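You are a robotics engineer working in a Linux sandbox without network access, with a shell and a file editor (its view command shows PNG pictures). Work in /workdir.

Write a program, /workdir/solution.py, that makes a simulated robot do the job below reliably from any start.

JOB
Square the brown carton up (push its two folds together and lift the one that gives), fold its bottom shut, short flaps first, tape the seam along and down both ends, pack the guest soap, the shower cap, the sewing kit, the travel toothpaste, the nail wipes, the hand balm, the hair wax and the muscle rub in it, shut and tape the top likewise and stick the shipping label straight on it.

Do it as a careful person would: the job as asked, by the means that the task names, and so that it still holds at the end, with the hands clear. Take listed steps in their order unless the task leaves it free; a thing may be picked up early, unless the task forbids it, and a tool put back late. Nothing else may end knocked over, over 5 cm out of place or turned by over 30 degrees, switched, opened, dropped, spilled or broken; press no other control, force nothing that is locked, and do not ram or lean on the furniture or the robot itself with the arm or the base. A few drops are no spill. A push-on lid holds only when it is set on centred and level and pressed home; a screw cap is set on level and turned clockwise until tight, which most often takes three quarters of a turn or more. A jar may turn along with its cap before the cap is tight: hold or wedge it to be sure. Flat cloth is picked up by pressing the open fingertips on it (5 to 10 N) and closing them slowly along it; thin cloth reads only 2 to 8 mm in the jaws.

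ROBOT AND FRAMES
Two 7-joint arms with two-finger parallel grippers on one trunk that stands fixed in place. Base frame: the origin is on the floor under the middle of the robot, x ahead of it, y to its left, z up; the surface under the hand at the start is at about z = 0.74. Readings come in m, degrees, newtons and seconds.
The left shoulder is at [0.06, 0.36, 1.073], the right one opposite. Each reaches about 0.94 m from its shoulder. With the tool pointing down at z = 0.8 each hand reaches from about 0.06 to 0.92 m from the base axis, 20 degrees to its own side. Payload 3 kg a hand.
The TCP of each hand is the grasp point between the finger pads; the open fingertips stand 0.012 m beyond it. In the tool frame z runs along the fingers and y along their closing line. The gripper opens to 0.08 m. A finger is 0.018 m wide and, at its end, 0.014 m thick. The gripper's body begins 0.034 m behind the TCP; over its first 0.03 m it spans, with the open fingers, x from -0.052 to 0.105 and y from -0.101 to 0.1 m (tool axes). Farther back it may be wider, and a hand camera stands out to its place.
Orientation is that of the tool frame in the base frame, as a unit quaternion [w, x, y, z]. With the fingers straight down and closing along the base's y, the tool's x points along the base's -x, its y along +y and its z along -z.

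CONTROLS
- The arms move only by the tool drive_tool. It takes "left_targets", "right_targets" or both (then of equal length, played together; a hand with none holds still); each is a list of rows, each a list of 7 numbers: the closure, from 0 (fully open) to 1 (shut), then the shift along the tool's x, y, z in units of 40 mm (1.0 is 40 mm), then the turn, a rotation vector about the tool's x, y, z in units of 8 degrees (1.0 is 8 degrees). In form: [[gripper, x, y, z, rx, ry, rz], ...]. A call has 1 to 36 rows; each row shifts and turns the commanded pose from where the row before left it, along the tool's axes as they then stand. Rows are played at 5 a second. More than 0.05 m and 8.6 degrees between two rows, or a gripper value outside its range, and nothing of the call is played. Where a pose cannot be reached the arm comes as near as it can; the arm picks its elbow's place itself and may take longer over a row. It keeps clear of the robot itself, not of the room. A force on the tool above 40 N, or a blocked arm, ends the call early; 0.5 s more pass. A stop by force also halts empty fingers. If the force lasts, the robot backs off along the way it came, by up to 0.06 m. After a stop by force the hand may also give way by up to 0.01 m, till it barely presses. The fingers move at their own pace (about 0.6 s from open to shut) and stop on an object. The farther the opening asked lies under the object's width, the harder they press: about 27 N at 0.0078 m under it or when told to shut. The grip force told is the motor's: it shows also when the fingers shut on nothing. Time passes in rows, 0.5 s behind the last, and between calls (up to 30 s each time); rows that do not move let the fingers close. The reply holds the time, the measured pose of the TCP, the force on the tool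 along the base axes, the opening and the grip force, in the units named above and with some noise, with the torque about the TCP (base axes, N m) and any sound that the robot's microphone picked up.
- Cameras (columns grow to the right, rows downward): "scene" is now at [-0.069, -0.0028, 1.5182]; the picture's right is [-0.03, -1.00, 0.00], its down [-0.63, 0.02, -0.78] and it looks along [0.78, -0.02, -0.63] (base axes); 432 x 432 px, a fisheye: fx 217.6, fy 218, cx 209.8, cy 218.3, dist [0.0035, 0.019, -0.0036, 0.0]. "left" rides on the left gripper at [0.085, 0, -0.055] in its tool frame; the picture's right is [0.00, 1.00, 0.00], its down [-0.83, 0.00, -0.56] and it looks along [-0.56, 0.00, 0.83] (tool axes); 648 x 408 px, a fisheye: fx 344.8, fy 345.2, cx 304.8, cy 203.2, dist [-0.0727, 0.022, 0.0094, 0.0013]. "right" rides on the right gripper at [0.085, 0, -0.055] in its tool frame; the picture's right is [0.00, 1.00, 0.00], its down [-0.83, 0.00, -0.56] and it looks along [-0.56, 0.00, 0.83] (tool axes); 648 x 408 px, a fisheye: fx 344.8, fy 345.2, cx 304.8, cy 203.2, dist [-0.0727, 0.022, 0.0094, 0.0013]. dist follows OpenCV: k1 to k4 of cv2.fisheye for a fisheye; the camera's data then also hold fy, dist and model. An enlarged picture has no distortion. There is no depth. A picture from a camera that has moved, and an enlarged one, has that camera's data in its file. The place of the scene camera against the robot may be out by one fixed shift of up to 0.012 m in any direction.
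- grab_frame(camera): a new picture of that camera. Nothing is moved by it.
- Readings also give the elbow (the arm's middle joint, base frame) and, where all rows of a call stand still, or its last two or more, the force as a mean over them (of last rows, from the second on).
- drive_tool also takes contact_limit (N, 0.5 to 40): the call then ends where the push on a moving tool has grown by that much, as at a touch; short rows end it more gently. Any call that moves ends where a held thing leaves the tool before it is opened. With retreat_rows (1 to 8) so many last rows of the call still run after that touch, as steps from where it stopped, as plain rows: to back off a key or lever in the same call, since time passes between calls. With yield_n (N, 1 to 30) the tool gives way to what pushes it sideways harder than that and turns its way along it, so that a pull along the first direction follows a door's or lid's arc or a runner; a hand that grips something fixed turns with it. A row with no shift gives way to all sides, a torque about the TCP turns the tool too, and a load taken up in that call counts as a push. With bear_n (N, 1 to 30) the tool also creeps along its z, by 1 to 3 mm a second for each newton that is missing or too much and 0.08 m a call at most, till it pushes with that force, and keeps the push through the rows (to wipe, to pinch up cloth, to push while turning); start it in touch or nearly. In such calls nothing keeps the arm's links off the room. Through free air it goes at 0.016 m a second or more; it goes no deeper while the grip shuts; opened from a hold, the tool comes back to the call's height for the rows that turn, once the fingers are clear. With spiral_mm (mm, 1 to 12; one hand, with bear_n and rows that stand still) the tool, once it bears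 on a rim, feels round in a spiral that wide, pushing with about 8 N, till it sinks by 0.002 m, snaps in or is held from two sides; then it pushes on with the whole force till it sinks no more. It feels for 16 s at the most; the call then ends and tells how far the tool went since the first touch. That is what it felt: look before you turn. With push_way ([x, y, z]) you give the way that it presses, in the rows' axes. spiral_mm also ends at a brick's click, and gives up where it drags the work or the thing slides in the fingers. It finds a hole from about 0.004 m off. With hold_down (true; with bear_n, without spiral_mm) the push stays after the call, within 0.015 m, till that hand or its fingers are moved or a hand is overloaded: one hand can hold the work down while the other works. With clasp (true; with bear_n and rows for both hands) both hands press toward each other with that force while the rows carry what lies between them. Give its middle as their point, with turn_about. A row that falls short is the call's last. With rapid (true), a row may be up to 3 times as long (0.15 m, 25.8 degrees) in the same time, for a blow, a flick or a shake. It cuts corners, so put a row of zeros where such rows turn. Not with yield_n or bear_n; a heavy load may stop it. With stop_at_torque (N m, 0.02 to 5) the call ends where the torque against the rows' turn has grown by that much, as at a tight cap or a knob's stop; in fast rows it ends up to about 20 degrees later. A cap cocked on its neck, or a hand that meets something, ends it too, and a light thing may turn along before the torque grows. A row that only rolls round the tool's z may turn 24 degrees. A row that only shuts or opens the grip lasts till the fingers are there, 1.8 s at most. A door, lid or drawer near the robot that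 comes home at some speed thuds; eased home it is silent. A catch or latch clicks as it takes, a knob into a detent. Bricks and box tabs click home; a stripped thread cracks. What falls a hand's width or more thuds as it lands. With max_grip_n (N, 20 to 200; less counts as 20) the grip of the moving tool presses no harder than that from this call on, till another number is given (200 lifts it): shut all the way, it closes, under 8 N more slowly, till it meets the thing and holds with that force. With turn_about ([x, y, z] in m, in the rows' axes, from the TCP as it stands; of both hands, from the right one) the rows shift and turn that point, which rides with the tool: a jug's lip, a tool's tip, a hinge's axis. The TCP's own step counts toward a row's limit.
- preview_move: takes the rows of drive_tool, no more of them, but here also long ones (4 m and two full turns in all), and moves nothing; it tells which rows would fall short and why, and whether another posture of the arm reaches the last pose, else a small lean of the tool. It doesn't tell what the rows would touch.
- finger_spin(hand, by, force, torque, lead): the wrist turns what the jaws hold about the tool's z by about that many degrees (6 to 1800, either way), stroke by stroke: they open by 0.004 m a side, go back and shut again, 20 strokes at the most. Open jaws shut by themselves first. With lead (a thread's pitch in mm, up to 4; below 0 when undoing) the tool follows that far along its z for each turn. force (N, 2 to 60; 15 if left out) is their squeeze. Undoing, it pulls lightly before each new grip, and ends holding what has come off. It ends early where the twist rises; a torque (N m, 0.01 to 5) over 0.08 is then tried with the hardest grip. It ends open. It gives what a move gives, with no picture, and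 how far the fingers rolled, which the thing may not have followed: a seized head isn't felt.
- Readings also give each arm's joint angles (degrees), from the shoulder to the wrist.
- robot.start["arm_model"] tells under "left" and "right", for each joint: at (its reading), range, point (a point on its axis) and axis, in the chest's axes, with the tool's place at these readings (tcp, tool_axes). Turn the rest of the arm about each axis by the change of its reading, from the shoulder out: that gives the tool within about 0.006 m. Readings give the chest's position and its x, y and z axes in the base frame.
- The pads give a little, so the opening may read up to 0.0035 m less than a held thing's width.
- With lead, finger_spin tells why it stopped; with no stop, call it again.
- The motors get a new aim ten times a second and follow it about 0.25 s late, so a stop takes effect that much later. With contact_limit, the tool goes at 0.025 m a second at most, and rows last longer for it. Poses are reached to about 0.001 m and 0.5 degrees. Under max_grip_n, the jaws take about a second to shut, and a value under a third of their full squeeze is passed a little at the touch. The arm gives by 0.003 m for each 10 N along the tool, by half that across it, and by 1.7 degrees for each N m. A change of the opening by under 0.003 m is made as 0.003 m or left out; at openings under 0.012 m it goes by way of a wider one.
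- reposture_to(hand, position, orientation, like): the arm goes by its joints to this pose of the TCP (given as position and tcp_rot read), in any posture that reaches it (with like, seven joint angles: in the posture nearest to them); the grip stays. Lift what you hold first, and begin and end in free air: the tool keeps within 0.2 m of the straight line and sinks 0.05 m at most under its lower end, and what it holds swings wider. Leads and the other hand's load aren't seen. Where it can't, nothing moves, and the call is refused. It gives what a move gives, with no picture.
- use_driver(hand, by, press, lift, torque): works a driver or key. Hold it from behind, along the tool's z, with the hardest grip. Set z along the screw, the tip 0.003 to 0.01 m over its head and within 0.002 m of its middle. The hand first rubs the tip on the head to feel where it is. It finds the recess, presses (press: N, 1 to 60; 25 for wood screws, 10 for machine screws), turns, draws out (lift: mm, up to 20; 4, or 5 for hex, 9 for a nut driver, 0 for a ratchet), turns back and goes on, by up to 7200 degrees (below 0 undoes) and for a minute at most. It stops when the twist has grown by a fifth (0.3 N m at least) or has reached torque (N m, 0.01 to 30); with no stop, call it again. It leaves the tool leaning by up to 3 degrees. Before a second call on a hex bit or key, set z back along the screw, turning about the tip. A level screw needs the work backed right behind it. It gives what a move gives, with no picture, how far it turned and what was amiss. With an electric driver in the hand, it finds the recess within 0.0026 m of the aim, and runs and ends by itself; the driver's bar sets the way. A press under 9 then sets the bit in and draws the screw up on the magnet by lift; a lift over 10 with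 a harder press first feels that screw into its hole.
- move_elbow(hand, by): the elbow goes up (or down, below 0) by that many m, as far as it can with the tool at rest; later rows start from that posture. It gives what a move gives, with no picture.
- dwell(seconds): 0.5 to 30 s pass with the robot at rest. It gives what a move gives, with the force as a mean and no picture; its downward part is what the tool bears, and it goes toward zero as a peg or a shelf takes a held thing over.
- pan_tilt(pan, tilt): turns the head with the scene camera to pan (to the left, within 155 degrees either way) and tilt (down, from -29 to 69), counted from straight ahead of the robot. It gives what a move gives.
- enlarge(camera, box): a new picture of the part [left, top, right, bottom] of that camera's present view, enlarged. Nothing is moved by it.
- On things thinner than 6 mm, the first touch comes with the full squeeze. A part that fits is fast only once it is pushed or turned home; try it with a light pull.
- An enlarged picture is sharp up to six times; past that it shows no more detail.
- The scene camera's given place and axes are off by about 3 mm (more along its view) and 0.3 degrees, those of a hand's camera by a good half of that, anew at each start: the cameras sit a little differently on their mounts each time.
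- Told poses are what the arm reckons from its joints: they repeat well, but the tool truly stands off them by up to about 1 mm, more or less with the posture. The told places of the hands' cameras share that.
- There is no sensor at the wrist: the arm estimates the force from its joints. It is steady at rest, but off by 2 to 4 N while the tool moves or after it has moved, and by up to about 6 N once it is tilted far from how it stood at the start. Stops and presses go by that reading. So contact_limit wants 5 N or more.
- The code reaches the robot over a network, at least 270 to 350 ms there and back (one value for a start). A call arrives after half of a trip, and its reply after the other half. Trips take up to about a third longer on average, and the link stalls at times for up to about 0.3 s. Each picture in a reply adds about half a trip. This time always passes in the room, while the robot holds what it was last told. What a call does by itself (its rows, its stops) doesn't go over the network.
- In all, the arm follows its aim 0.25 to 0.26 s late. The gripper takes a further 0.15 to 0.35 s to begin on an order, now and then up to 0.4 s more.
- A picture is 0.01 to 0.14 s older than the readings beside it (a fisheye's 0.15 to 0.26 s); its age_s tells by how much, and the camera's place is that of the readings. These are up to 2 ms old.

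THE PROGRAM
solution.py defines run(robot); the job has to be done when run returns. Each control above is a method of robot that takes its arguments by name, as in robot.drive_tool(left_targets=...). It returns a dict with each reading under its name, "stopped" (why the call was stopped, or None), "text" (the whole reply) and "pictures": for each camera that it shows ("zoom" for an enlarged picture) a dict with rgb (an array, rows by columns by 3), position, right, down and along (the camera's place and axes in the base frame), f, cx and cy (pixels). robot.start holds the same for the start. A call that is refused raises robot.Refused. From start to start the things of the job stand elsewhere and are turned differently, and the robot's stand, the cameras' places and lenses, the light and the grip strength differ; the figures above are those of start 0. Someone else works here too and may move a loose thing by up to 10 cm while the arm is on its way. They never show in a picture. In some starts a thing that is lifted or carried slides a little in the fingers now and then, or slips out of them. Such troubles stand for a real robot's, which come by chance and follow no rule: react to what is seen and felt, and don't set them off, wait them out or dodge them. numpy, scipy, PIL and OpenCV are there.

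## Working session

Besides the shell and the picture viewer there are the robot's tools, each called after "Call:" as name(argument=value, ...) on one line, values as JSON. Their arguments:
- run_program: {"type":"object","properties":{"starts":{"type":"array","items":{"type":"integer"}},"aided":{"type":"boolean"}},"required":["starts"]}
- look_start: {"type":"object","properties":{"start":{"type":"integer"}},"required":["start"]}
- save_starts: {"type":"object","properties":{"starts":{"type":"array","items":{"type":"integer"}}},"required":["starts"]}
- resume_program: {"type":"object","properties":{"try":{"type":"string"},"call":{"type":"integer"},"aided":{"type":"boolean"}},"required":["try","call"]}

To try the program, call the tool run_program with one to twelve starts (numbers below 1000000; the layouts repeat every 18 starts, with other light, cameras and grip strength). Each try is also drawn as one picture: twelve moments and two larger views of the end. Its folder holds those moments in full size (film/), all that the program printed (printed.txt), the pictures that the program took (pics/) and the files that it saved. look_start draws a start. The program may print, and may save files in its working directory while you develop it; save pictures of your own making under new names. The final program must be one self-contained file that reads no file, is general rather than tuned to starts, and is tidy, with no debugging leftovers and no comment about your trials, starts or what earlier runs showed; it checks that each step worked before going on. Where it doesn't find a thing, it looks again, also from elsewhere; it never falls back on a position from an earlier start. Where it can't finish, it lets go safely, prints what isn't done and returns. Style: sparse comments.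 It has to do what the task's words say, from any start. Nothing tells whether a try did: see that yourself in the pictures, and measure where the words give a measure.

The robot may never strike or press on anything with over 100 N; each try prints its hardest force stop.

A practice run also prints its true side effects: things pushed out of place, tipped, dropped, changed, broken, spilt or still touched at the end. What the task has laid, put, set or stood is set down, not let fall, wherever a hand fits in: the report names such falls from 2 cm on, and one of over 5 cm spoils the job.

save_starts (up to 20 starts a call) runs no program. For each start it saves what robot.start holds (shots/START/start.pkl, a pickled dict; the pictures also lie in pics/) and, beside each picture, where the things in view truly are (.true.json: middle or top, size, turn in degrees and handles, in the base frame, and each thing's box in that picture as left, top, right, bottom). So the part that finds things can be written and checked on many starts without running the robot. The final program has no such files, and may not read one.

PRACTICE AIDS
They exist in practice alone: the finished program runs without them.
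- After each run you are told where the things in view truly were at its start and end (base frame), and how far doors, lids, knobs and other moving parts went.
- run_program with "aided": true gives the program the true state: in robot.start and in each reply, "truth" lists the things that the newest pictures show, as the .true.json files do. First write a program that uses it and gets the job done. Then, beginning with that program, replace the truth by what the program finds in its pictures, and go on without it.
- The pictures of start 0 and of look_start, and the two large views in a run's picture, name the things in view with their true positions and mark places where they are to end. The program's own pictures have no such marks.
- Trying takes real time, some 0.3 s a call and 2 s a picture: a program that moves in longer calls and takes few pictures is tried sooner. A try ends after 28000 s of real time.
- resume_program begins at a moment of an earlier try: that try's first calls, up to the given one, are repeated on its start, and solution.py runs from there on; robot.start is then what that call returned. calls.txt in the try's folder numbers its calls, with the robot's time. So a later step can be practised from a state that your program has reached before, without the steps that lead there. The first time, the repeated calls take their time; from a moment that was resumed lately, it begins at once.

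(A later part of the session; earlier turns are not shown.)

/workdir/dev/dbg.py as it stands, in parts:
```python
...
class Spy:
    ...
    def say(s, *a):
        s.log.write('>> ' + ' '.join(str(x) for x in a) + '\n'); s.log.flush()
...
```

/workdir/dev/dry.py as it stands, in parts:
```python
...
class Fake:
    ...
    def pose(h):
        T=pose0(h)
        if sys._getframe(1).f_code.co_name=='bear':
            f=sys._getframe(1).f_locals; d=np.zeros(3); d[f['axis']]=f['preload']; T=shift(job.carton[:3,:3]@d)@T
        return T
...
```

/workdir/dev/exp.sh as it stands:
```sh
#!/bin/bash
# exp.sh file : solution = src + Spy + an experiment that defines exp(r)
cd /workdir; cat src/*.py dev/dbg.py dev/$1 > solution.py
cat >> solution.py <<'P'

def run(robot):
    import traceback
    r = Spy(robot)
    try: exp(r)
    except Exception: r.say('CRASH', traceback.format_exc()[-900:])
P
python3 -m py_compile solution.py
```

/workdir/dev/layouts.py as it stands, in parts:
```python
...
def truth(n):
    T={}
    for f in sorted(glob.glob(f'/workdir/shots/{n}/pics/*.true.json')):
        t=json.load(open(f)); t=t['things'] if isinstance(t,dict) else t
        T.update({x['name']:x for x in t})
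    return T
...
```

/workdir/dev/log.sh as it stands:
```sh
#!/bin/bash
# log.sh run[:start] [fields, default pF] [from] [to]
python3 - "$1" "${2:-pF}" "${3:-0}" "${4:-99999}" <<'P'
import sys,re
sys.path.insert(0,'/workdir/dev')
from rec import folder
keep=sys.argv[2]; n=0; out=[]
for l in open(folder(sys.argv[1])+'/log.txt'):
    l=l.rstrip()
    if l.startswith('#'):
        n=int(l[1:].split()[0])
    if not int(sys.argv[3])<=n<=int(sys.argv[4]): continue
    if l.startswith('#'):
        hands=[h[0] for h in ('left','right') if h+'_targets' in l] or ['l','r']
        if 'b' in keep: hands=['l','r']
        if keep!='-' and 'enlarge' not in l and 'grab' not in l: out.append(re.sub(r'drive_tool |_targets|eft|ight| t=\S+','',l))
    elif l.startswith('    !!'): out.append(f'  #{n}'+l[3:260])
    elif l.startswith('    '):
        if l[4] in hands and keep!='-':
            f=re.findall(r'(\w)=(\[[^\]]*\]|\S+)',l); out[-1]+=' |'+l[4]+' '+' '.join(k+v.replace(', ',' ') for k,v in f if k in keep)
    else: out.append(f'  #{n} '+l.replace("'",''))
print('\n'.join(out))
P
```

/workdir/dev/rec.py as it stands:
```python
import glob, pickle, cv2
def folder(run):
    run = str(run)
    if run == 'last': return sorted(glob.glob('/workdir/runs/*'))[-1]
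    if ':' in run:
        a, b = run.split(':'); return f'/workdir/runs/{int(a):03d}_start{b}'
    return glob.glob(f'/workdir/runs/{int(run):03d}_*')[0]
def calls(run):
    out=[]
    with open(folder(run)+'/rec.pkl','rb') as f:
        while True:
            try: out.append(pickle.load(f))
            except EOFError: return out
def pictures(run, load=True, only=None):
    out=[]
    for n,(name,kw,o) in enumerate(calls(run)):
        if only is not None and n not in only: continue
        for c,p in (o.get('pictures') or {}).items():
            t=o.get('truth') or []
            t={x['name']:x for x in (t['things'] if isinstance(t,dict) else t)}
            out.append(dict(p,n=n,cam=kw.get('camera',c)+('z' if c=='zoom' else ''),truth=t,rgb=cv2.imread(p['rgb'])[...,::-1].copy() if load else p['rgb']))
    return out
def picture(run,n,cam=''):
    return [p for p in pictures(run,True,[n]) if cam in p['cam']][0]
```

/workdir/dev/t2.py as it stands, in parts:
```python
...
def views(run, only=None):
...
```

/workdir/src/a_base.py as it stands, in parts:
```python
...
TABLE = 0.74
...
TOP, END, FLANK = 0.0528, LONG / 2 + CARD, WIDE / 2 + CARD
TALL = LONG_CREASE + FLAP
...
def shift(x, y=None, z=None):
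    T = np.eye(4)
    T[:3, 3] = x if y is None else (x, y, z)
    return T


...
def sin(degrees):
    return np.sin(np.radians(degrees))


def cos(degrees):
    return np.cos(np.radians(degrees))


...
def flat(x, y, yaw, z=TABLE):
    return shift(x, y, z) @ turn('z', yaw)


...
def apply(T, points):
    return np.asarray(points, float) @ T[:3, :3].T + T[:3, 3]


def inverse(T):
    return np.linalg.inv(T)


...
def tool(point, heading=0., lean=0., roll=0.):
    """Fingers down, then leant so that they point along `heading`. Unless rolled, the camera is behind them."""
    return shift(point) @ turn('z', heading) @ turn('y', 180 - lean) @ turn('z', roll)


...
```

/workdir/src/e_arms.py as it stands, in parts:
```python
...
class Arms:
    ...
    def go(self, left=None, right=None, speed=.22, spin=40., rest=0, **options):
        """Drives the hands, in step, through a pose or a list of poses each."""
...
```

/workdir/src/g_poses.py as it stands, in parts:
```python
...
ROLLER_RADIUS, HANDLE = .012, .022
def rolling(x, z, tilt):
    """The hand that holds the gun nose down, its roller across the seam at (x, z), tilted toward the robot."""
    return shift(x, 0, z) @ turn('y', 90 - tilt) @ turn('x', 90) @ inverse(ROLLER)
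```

```bash
cd /workdir && dev/log.sh last FMw
```

```text
#1 r=4 |r F[-1.0 0.7 0.5] M[-0.27 0.03 0.03] w0.0554
#2 r=1 contact_limit=12 |r F[-0.4 -1.2 1.6] M[-0.03 0.0 0.01] w0.0554
#3 r=4 |r F[-0.3 -1.5 1.5] M[-0.01 0.0 0.02] w0.0294
#4 r=4 |r F[-2.3 -0.7 0.9] M[-0.12 0.03 0.06] w0.0294
  #5 >> gun in hand [-0.0271  0.0163  0.0108] [-0.0298  0.0175  0.012 ] 0 [0.737, -0.355, 0.769]
#6 r=4 |r F[-0.4 -0.4 1.3] M[0.02 0.36 0.01] w0.022
#7 r=4 |r F[-0.1 -1.7 -3.9] M[-0.09 0.22 0.16] w0.022
  #8 >> gun in hand [-0.0265  0.0176  0.0134] [-0.0298  0.0175  0.012 ] 4 [0.737, -0.354, 0.866]
#9 r=6 |r F[-0.6 -0.9 -2.8] M[-0.26 0.32 -0.04] w0.022
#10 r=21 |r F[-2.2 0.0 -2.4] M[-0.21 0.01 -0.2] w0.022
  #11 >> gun in hand [-0.0282  0.0168  0.012 ] [-0.0298  0.0175  0.012 ] 93 [0.838, -0.001, 1.111]
#12 r=7 |r F[-2.6 2.0 -2.6] M[-0.47 -0.17 -0.33] w0.022
#13 r=8 |r F[1.8 1.6 -2.0] M[-0.35 -0.49 -0.6] w0.022
  #13 >> lag [ 2.5846 -2.4782  1.5651]
#14 r=7 |r F[1.0 1.1 -3.3] M[-0.24 -0.49 -0.42] w0.022
  #14 >> lag [ 1.1016 -2.585   1.3667]
  #15 >> gun in hand [-0.0285  0.0169  0.0124] [-0.0298  0.0175  0.012 ] 93 [0.818, -0.003, 1.033]
#16 r=2 |r F[-3.0 0.9 -3.2] M[-0.53 -0.08 -0.43] w0.022
#17 r=3 |r F[-2.4 2.6 -0.8] M[-0.63 0.0 -0.25] w0.022
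#18 r=8 |r F[1.4 3.3 -1.8] M[-0.35 -0.81 -0.47] w0.0222
  #18 >> lag [ 2.7848 -2.5491  0.4976]
#19 r=7 |r F[0.4 -0.2 -2.9] M[-0.24 -0.18 -0.3] w0.0221
  #19 >> lag [ 0.2778 -2.9817  0.9226]
  #20 >> gun in hand [-0.0287  0.0181  0.0129] [-0.0298  0.0175  0.012 ] 93 [0.819, -0.003, 1.032]
#21 r=2 |r F[-3.4 1.4 -3.2] M[-0.45 -0.19 -0.5] w0.022
#22 r=3 |r F[-1.7 3.1 -2.3] M[-0.27 -0.01 -0.15] w0.022
#23 r=9 |r F[3.3 2.3 -1.9] M[-0.28 -0.59 -0.05] w0.0226
  #23 >> lag [ 3.8728 -1.3509  1.1434]
#24 r=8 |r F[1.0 2.1 -3.5] M[-0.37 -0.39 -0.4] w0.0221
  #24 >> lag [ 0.0077 -1.6463  0.2366]
  #25 >> gun in hand [-0.028   0.0178  0.0134] [-0.0298  0.0175  0.012 ] 93 [0.818, -0.002, 1.032]
#26 r=2 |r F[-1.4 1.7 -3.2] M[-0.39 -0.14 -0.14] w0.022
#27 r=3 |r F[-2.7 2.7 -3.3] M[-0.27 -0.15 -0.26] w0.022
#28 r=10 |r F[1.8 1.0 -2.9] M[-0.24 -0.78 -0.46] w0.0231
  #28 >> lag [ 2.5965 -2.7607  1.1434]
#29 r=9 |r F[-0.5 0.9 -3.7] M[-0.29 -0.41 -0.33] w0.0222
  #29 >> lag [-0.2949 -1.6224  1.2964]
  #30 >> gun in hand [-0.031   0.0182  0.0142] [-0.0298  0.0175  0.012 ] 92 [0.818, -0.002, 1.03]
#31 r=2 |r F[-2.5 0.5 -3.0] M[-0.44 -0.13 -0.41] w0.022
#32 r=3 |r F[-3.0 0.9 -1.8] M[-0.48 -0.14 -0.17] w0.022
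#33 r=12 |r F[2.2 1.5 -2.0] M[-0.46 -0.72 -0.23] w0.0239
  #33 >> lag [ 3.1842 -2.9194  0.1544]
#34 r=10 |r F[-0.9 1.5 -3.2] M[-0.33 -0.44 -0.48] w0.0222
  #34 >> lag [-0.8903 -1.714   0.7112]
  #35 >> gun in hand [-0.0327  0.0184  0.0127] [-0.0298  0.0175  0.012 ] 91 [0.818, -0.004, 1.028]
#36 r=2 |r F[-4.3 1.5 -2.4] M[-0.58 -0.13 -0.44] w0.022
```

```bash
cd /workdir && cat > dev/x5.py <<'E'
def exp(r):
    global ROLLER
    ROLLER = inverse(tool((-.042, -.0175, .032))) @ shift(.1415, -.0505, .029)
    a=Arms(r); a.opening['right']=0
    carton=flat(.6425,-.0015,-1,TABLE+TALL); R=ROLLER_RADIUS; tail=TOP-.065
    def roll(*p,**k): a.go(right=[carton@rolling(*q) for q in p],**{'speed':.035,**k})
    def lag(): r.say('lag',(inverse(carton) @ (a.pose('right') - a.aim['right']) @ ROLLER)[:3, 3]*1e3)
    for pre in (.002,.003,.004,.005,.006,.007,.008,.009,.011):
        roll((END+R+.008,tail,0),speed=.05,rest=6); a.said=''
        roll((END+R-pre,tail,0),speed=.02,rest=8); r.say('pre',pre); lag()
        roll((END+R+.035,tail,0),speed=.04)
        if 'heard: rip' in a.said: break
    r.enlarge(camera='scene',box=[170,130,260,220])
E
dev/exp.sh x5.py
```

```text
(no output)
```

Call:
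resume_program(try="050_start36", call=145)

```text
start 36: the program ran to its end; ended at 414 s after 28 calls; force stops 0; side effects: parcel back bottom is still touched; parcel front bottom is still touched; parcel gun is still touched; picture: runs/056_start36/film.png
truly, at the start (base frame, m): brown carton middle [0.705, -0.065, 0.742], turned -90.0 degrees; guest soap middle [0.743, 0.089, 0.753], turned -78.0 degrees; brown carton inside top [0.66, -0.065, 0.818], turned -90.0 degrees; shower cap middle [0.892, 0.056, 0.752], turned -82.0 degrees; sewing kit middle [0.665, 0.206, 0.751], turned -174.0 degrees; travel toothpaste middle [0.646, 0.279, 0.753], turned -151.0 degrees; nail wipes middle [0.892, 0.207, 0.755], turned -92.0 degrees; hand balm middle [0.542, 0.24, 0.758], turned 175.0 degrees; hair wax middle [0.739, 0.333, 0.758], turned 73.0 degrees; muscle rub middle [0.878, -0.027, 0.758], turned 172.0 degrees; shipping label middle [0.795, -0.555, 0.815], turned -90.0 degrees; brown carton back bottom flap middle [0.616, -0.215, 0.751], turned to 0.0 degrees (shut 90.0, open 0.0); brown carton back wall middle [0.705, -0.215, 0.751], turned to 178.0 degrees (shut 90.0, open 0.0); brown carton front bottom flap middle [0.616, -0.065, 0.742], turned to 0.0 degrees (shut 90.0, open 0.0); red tape gun middle [0.719, -0.421, 0.769], turned 2.0 degrees; brown carton left bottom flap middle [0.62, -0.03, 0.748], turned to 0.0 degrees (shut 90.0, open 0.0)
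truly, at the end (base frame, m): brown carton middle [0.647, 0.076, 0.866], turned 179.0 degrees; guest soap middle [0.813, 0.363, 0.753], turned -60.0 degrees; brown carton inside top [0.645, -0.001, 0.911], turned 179.0 degrees; shower cap middle [0.602, 0.426, 0.752], turned -60.0 degrees; sewing kit middle [0.801, 0.263, 0.751], turned 180.0 degrees; travel toothpaste middle [0.675, 0.375, 0.753], turned -150.0 degrees; nail wipes middle [0.813, 0.174, 0.755], turned -150.0 degrees; hand balm middle [0.588, 0.325, 0.758], turned -171.0 degrees; hair wax middle [0.739, 0.333, 0.758], turned 73.0 degrees; shipping label middle [0.795, -0.555, 0.815], turned -90.0 degrees; brown carton right bottom flap middle [0.569, -0.001, 0.913], turned to 90.0 degrees (shut 90.0, open 0.0); brown carton right wall middle [0.531, 0.001, 0.866], turned to 87.8 degrees (shut 90.0, open 0.0); red tape gun middle [0.853, -0.004, 0.995], turned 102.0 degrees; brown carton back bottom flap middle [0.639, -0.04, 0.917], turned to 90.3 degrees (shut 90.0, open 0.0); brown carton front bottom flap middle [0.646, 0.037, 0.917], turned to 90.3 degrees (shut 90.0, open 0.0); brown carton back wall middle [0.638, -0.078, 0.866], turned to 92.2 degrees (shut 90.0, open 0.0)
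truly, parts that move: brown carton back bottom flap turns from 90 (shut) to 0 (open) degrees: 0 at the start, 0 to 90.3 on the way, 90.3 at the end; brown carton back wall turns from 90 (shut) to 0 (open) degrees: 178 at the start, 45 to 178 on the way, 92.2 at the end; brown carton front bottom flap turns from 90 (shut) to 0 (open) degrees: 0 at the start, -0.7 to 90.3 on the way, 90.3 at the end; brown carton left bottom flap turns from 90 (shut) to 0 (open) degrees: 0 at the start, 0 to 164.7 on the way, 90 at the end; brown carton back top flap turns from 90 (shut) to 0 (open) degrees: 0 at the start, -0.4 to 0.8 on the way, 0.8 at the end; brown carton left wall turns from 90 (shut) to 0 (open) degrees: 2 at the start, 2 to 135 on the way, 88.1 at the end; brown carton left top flap turns from 90 (shut) to 0 (open) degrees: 0 at the start, 0 to 0 on the way, 0 at the end; brown carton front top flap turns from 90 (shut) to 0 (open) degrees: 0 at the start, 0 to 0 on the way, 0 at the end
```

```bash
cd /workdir && dev/log.sh last FMw | grep -v "r=[3-9] " 
```

```text
#2 r=11 |r F[4.0 -0.4 -1.3] M[-0.26 -0.4 0.19] w0.0219
  #2 >> pre 0.002
  #2 >> lag [ 2.8077 -0.1501 -0.5267]
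#5 r=11 |r F[5.5 -1.5 -2.6] M[-0.13 -0.29 0.43] w0.0219
  #5 >> pre 0.003
  #5 >> lag [ 3.7112 -0.3283 -0.1156]
#8 r=12 |r F[5.5 -0.2 -2.0] M[-0.1 -0.33 0.45] w0.0219
  #8 >> pre 0.004
  #8 >> lag [ 4.5203 -0.3012 -0.1102]
#11 r=12 |r F[9.0 0.2 -1.9] M[-0.12 -0.54 0.63] w0.0219
  #11 >> pre 0.005
  #11 >> lag [ 5.4266 -0.8998 -0.6132]
#14 r=12 |r F[7.4 -1.3 -3.1] M[-0.11 -0.5 0.46] w0.0221
  #14 >> pre 0.006
  #14 >> lag [ 6.0982 -1.2771 -0.2762]
#17 r=12 |r F[8.6 -0.5 -1.8] M[-0.08 -0.66 0.43] w0.0221
  #17 >> pre 0.007
  #17 >> lag [ 6.8509 -0.9046  0.149 ]
#20 r=13 |r F[7.2 -0.6 -2.4] M[-0.17 -0.64 0.28] w0.0221
  #20 >> pre 0.008
  #20 >> lag [ 6.858  -1.1291 -0.4572]
#23 r=13 |r F[8.0 -1.1 -1.8] M[-0.07 -0.76 0.31] w0.0221
  #23 >> pre 0.009
  #23 >> lag [ 7.3174 -1.003  -0.1125]
#26 r=13 |r F[8.8 -1.1 -2.4] M[-0.01 -0.75 0.35] w0.0223
  #26 >> pre 0.011
  #26 >> lag [ 7.1549 -1.1692  0.049 ]
```

```bash
cd /workdir && python3 - <<'E'
s=open('dev/x5.py').read()
s=s.replace("(.002,.003,.004,.005,.006,.007,.008,.009,.011)","(.0,.001,.002,.003,.004,.005,.006,.007,.008,.009,.011)").replace("speed=.05,rest=6","speed=.05,rest=1").replace("rest=8); r.say('pre',pre); lag()","rest=1); r.say('pre',pre); lag()")
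s=s.replace("        roll((END+R+.035,tail,0),speed=.04)\n","        roll((END+R-pre,tail+.045,0),speed=.03); lag()\n        if 'heard: rip' in a.said: break\n        roll((END+R+.008,tail+.045,0),speed=.04)\n")
open('dev/x5.py','w').write(s)
E
dev/exp.sh x5.py
```

```text
(no output)
```

Call:
resume_program(try="050_start36", call=145)

```text
start 36: the program ran to its end; ended at 386 s after 24 calls; force stops 0; side effects: parcel back bottom is still touched; parcel front bottom is still touched; parcel gun is still touched; picture: runs/057_start36/film.png
truly, at the start (base frame, m): brown carton middle [0.705, -0.065, 0.742], turned -90.0 degrees; guest soap middle [0.743, 0.089, 0.753], turned -78.0 degrees; brown carton inside top [0.66, -0.065, 0.818], turned -90.0 degrees; shower cap middle [0.892, 0.056, 0.752], turned -82.0 degrees; sewing kit middle [0.665, 0.206, 0.751], turned -174.0 degrees; travel toothpaste middle [0.646, 0.279, 0.753], turned -151.0 degrees; nail wipes middle [0.892, 0.207, 0.755], turned -92.0 degrees; hand balm middle [0.542, 0.24, 0.758], turned 175.0 degrees; hair wax middle [0.739, 0.333, 0.758], turned 73.0 degrees; muscle rub middle [0.878, -0.027, 0.758], turned 172.0 degrees; shipping label middle [0.795, -0.555, 0.815], turned -90.0 degrees; brown carton back bottom flap middle [0.616, -0.215, 0.751], turned to 0.0 degrees (shut 90.0, open 0.0); brown carton back wall middle [0.705, -0.215, 0.751], turned to 178.0 degrees (shut 90.0, open 0.0); brown carton front bottom flap middle [0.616, -0.065, 0.742], turned to 0.0 degrees (shut 90.0, open 0.0); red tape gun middle [0.719, -0.421, 0.769], turned 2.0 degrees; brown carton left bottom flap middle [0.62, -0.03, 0.748], turned to 0.0 degrees (shut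 90.0, open 0.0)
truly, at the end (base frame, m): brown carton middle [0.647, 0.076, 0.867], turned 179.0 degrees; guest soap middle [0.813, 0.363, 0.753], turned -60.0 degrees; brown carton inside top [0.645, -0.001, 0.911], turned 179.0 degrees; shower cap middle [0.602, 0.426, 0.752], turned -60.0 degrees; sewing kit middle [0.801, 0.263, 0.751], turned 180.0 degrees; travel toothpaste middle [0.675, 0.375, 0.753], turned -150.0 degrees; hand balm middle [0.588, 0.325, 0.758], turned -171.0 degrees; hair wax middle [0.739, 0.333, 0.758], turned 73.0 degrees; muscle rub middle [0.687, -0.625, 0.758], turned 121.0 degrees; shipping label middle [0.795, -0.555, 0.815], turned -90.0 degrees; brown carton right bottom flap middle [0.569, -0.001, 0.913], turned to 90.0 degrees (shut 90.0, open 0.0); red tape gun middle [0.815, -0.005, 1.04], turned 5.0 degrees; brown carton right wall middle [0.531, 0.001, 0.866], turned to 87.8 degrees (shut 90.0, open 0.0); brown carton back bottom flap middle [0.639, -0.04, 0.917], turned to 90.3 degrees (shut 90.0, open 0.0); brown carton front bottom flap middle [0.646, 0.038, 0.917], turned to 90.3 degrees (shut 90.0, open 0.0); brown carton back wall middle [0.638, -0.078, 0.867], turned to 92.2 degrees (shut 90.0, open 0.0)
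truly, parts that move: brown carton back bottom flap turns from 90 (shut) to 0 (open) degrees: 0 at the start, 0 to 90.3 on the way, 90.3 at the end; brown carton back wall turns from 90 (shut) to 0 (open) degrees: 178 at the start, 92.2 to 178 on the way, 92.2 at the end; brown carton front bottom flap turns from 90 (shut) to 0 (open) degrees: 0 at the start, 0 to 90.3 on the way, 90.3 at the end; brown carton left bottom flap turns from 90 (shut) to 0 (open) degrees: 0 at the start, 0 to 0 on the way, 0 at the end; brown carton right bottom flap turns from 90 (shut) to 0 (open) degrees: 90 at the start, 90 to 90 on the way, 90 at the end; brown carton right wall turns from 90 (shut) to 0 (open) degrees: 87.8 at the start, 87.8 to 87.8 on the way, 87.8 at the end
```

```bash
cd /workdir && dev/log.sh last FM | grep -v -E "r=[1-3] " | tail -32
```

```text
  #3 >> lag [ 0.5727 -0.0722 -0.3   ]
#5 r=6 |r F[3.4 -2.2 -0.7] M[-0.19 0.22 0.54]
#6 r=4 |r F[4.2 -1.9 -2.5] M[-0.13 -0.1 0.42]
  #6 >> pre 0.001
  #6 >> lag [ 1.6708 -0.0464 -0.1007]
#7 r=8 |r F[4.2 -1.1 -2.0] M[0.02 -0.3 0.38]
  #7 >> lag [ 1.7436 -0.5155  0.1305]
#9 r=6 |r F[1.6 -1.6 -2.3] M[-0.06 0.22 0.13]
#10 r=4 |r F[4.4 0.3 -1.5] M[-0.2 -0.16 0.22]
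  #10 >> pre 0.002
  #10 >> lag [ 2.6327 -0.6032 -0.7982]
#11 r=8 |r F[3.8 -1.4 -2.4] M[-0.13 -0.26 0.17]
  #11 >> lag [ 2.6824 -0.7227 -0.694 ]
#13 r=6 |r F[2.6 -1.2 -2.3] M[-0.19 0.01 0.31]
#14 r=4 |r F[5.0 -0.3 -2.4] M[-0.09 -0.2 0.23]
  #14 >> pre 0.003
  #14 >> lag [ 3.6249 -0.3761 -0.0826]
#15 r=8 |r F[4.8 -1.5 -2.9] M[-0.1 -0.43 0.23]
  #15 >> lag [ 2.9719 -1.0848 -1.1223]
#17 r=6 |r F[2.6 -1.5 -0.5] M[-0.23 0.24 0.43]
#18 r=5 |r F[6.1 -1.8 -2.8] M[-0.12 -0.43 0.3]
  #18 >> pre 0.004
  #18 >> lag [ 4.1968 -0.9778 -0.8754]
#19 r=8 |r F[6.0 -1.9 -3.7] M[0.0 -0.39 0.32]
  #19 >> lag [ 4.2521 -1.2241 -1.5884]
#21 r=6 |r F[2.2 -1.1 -1.9] M[-0.22 0.28 0.35]
#22 r=5 |r F[6.7 -0.8 -0.7] M[-0.38 -0.6 0.38]
  #22 >> pre 0.005
  #22 >> lag [ 5.1334 -0.9858 -1.6926]
#23 r=8 |r F[6.3 -1.3 -3.0] M[-0.09 -0.59 0.47]
  #23 !! heard: rip
  #23 >> lag [ 4.5622 -1.6845 -1.8389]
```

```bash
cd /workdir; cat > /tmp/g.py <<'E'
exec(open('/workdir/dev/t2.py').read())
ims=[]
for run in ('48:22','48:25'):
  for v in views(run):
    t=v.truth.get('red tape gun')
    if not t: continue
    G=flat(*t['centre'][:2],t['yaw']); c=apply(inverse(G),v.position)
    if np.linalg.norm(c-(.08,-.03,0))<.45:
        d=(apply(G,(.08,-.02,.02))-v.position); d/=np.linalg.norm(d)
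        print(run,v.n,c)
        # look-at crop
        p=v.pic; r=np.cross(d,G[:3,0]); r/=np.linalg.norm(r); dn=np.cross(d,r)
        u,w=np.meshgrid(np.linspace(-.1,.1,330),np.linspace(-.12,.12,400)); D=np.linalg.norm(apply(G,(.08,-.02,.02))-v.position)
        rays=(d*D+u[...,None]*r+w[...,None]*dn)@v.axes.T; rad=np.hypot(rays[...,0],rays[...,1]); a=np.arctan2(rad,rays[...,2]); s=a*np.polyval([*p['dist'][::-1],1],a*a)/rad
        im=cv2.remap(p['rgb'][...,::-1].copy(),np.float32(p['cx']+p['f']*rays[...,0]*s),np.float32(p['cy']+p['fy']*rays[...,1]*s),cv2.INTER_CUBIC)
        if im.mean()>30: ims.append(im)
cv2.imwrite('/tmp/a.png',np.hstack(ims[:4]))
E
python3 /tmp/g.py
```

```text
48:22 9 [-0.1659 -0.0188  0.2447]
48:22 12 [ 0.0153 -0.2012  0.2649]
48:25 9 [-0.1646 -0.017   0.2451]
48:25 12 [-0.0618 -0.1318  0.2646]
```

View /tmp/a.png

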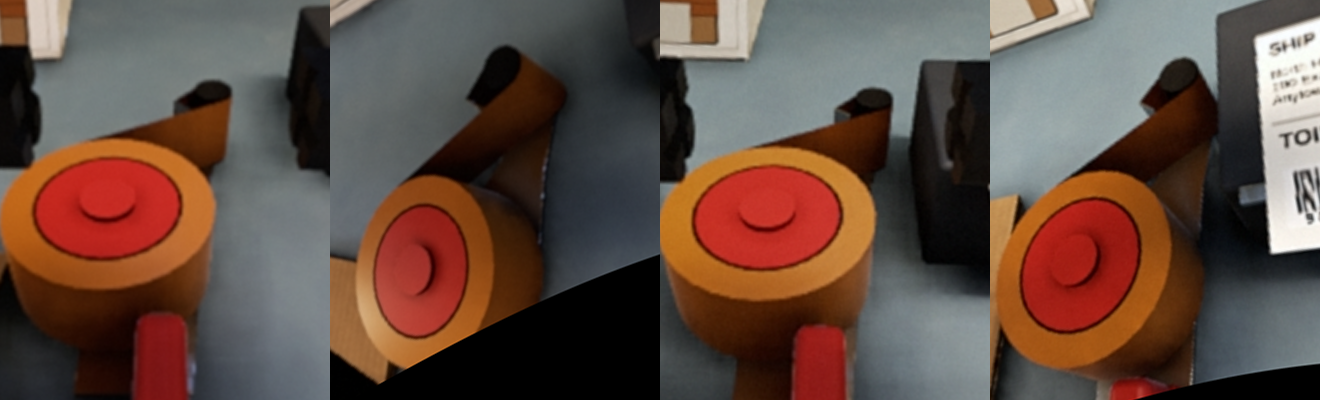

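```bash
cd /workdir && cat > /tmp/g.py <<'E'
exec(open('/workdir/dev/t2.py').read())
ims=[]
for run in ('48:25','48:23','48:24'):
  for v in views(run,[12]):
    t=v.truth.get('red tape gun'); G=flat(*t['centre'][:2],t['yaw']); p=v.pic
    y,x=np.meshgrid(np.linspace(.02,-.1,360),np.linspace(.17,-.07,720))
    rays=(apply(G,np.dstack([x,y,x*0+.002]))-v.position)@v.axes.T; rad=np.hypot(rays[...,0],rays[...,1]); a=np.arctan2(rad,rays[...,2]); s=a*np.polyval([*p['dist'][::-1],1],a*a)/rad
    im=cv2.remap(p['rgb'][...,::-1].copy(),np.float32(p['cx']+p['f']*rays[...,0]*s),np.float32(p['cy']+p['fy']*rays[...,1]*s),cv2.INTER_CUBIC)
    im=np.uint8(255*(im/255.)**.6)
    P=lambda x,y:(int((.02-y)*3000),int((.17-x)*3000))
    cv2.circle(im,P(.1415,-.0505),36,(0,255,0),1)
    for t_ in (0,10,20): 
        c=np.array([.1415,-.0505])+.012*np.array([-sin(t_),-cos(t_)])*(1,1); e=c+.065*np.array([-cos(t_),sin(t_)]); cv2.line(im,P(*c),P(*e),(255,255,0),1)
    ims.append(im)
cv2.imwrite('/tmp/a.png',np.hstack(ims))
E
python3 /tmp/g.py
```

```text
(no output)
```

View /tmp/a.png

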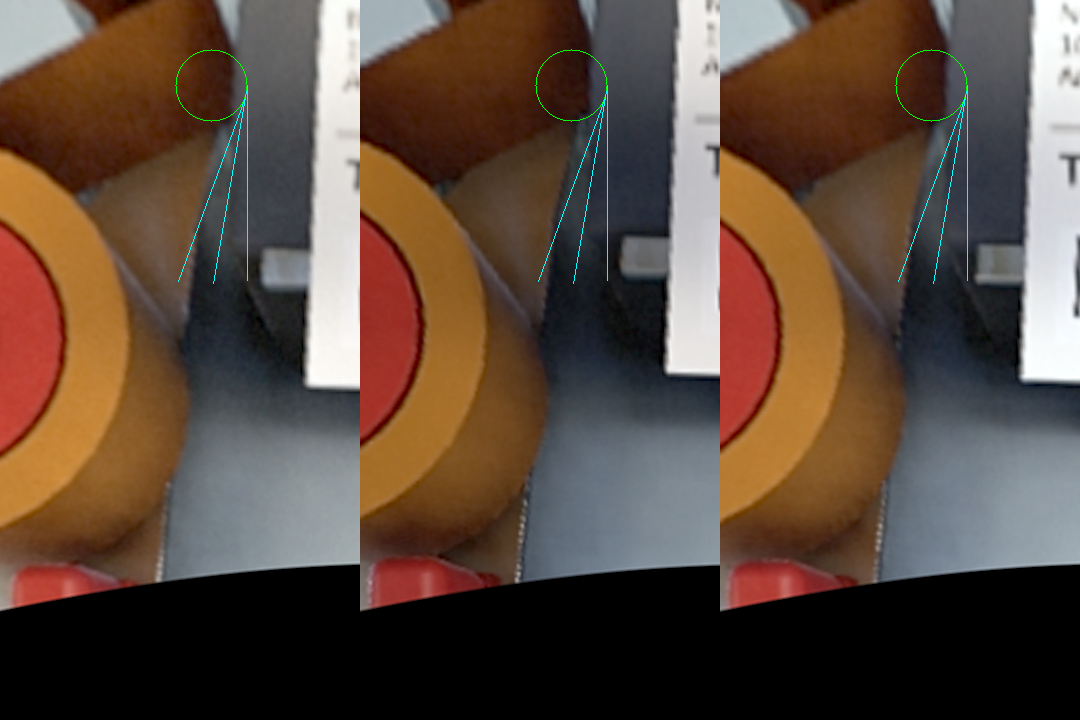

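```bash
cd /workdir; ls; ls src dev; wc -l src/*
```

```text
__pycache__
dev
pics
runs
shots
solution.py
src
start0
dev:
base.py
build.sh
core.py
dbg.py
dry.py
e1.py
e10.py
e11.py
e12.py
e13.py
e14.py
e14base.py
e15.py
e16.py
e16base.py
e17.py
e18.py
e18base.py
e19.py
e2.py
e20.py
e21.py
e22.py
e23.py
e23base.py
e24.py
e3.py
e4.py
e5.py
e6.py
e7.py
e8.py
e9.py
ed.py
exp.sh
handview.py
kin.py
l.sh
layouts.py
log.sh
mk.sh
mont.py
notes.sh
ortho.py
rec.py
s1.py
s2.py
see.py
show.py
t1.py
t2.py
t3.py
t4.py
t5.py
t6.py
t7.py
tables.json
trace.py
v.sh
x1.py
x2.py
x3.py
x4.py
x5.py

src:
a_base.py
b_shapes.py
c_see.py
d_find.py
e_arms.py
f_plan.py
g_poses.py
h_job.py
z_run.py
  128 src/a_base.py
   47 src/b_shapes.py
  165 src/c_see.py
  119 src/d_find.py
  109 src/e_arms.py
   93 src/f_plan.py
  101 src/g_poses.py
  574 src/h_job.py
   26 src/z_run.py
 1362 total
```

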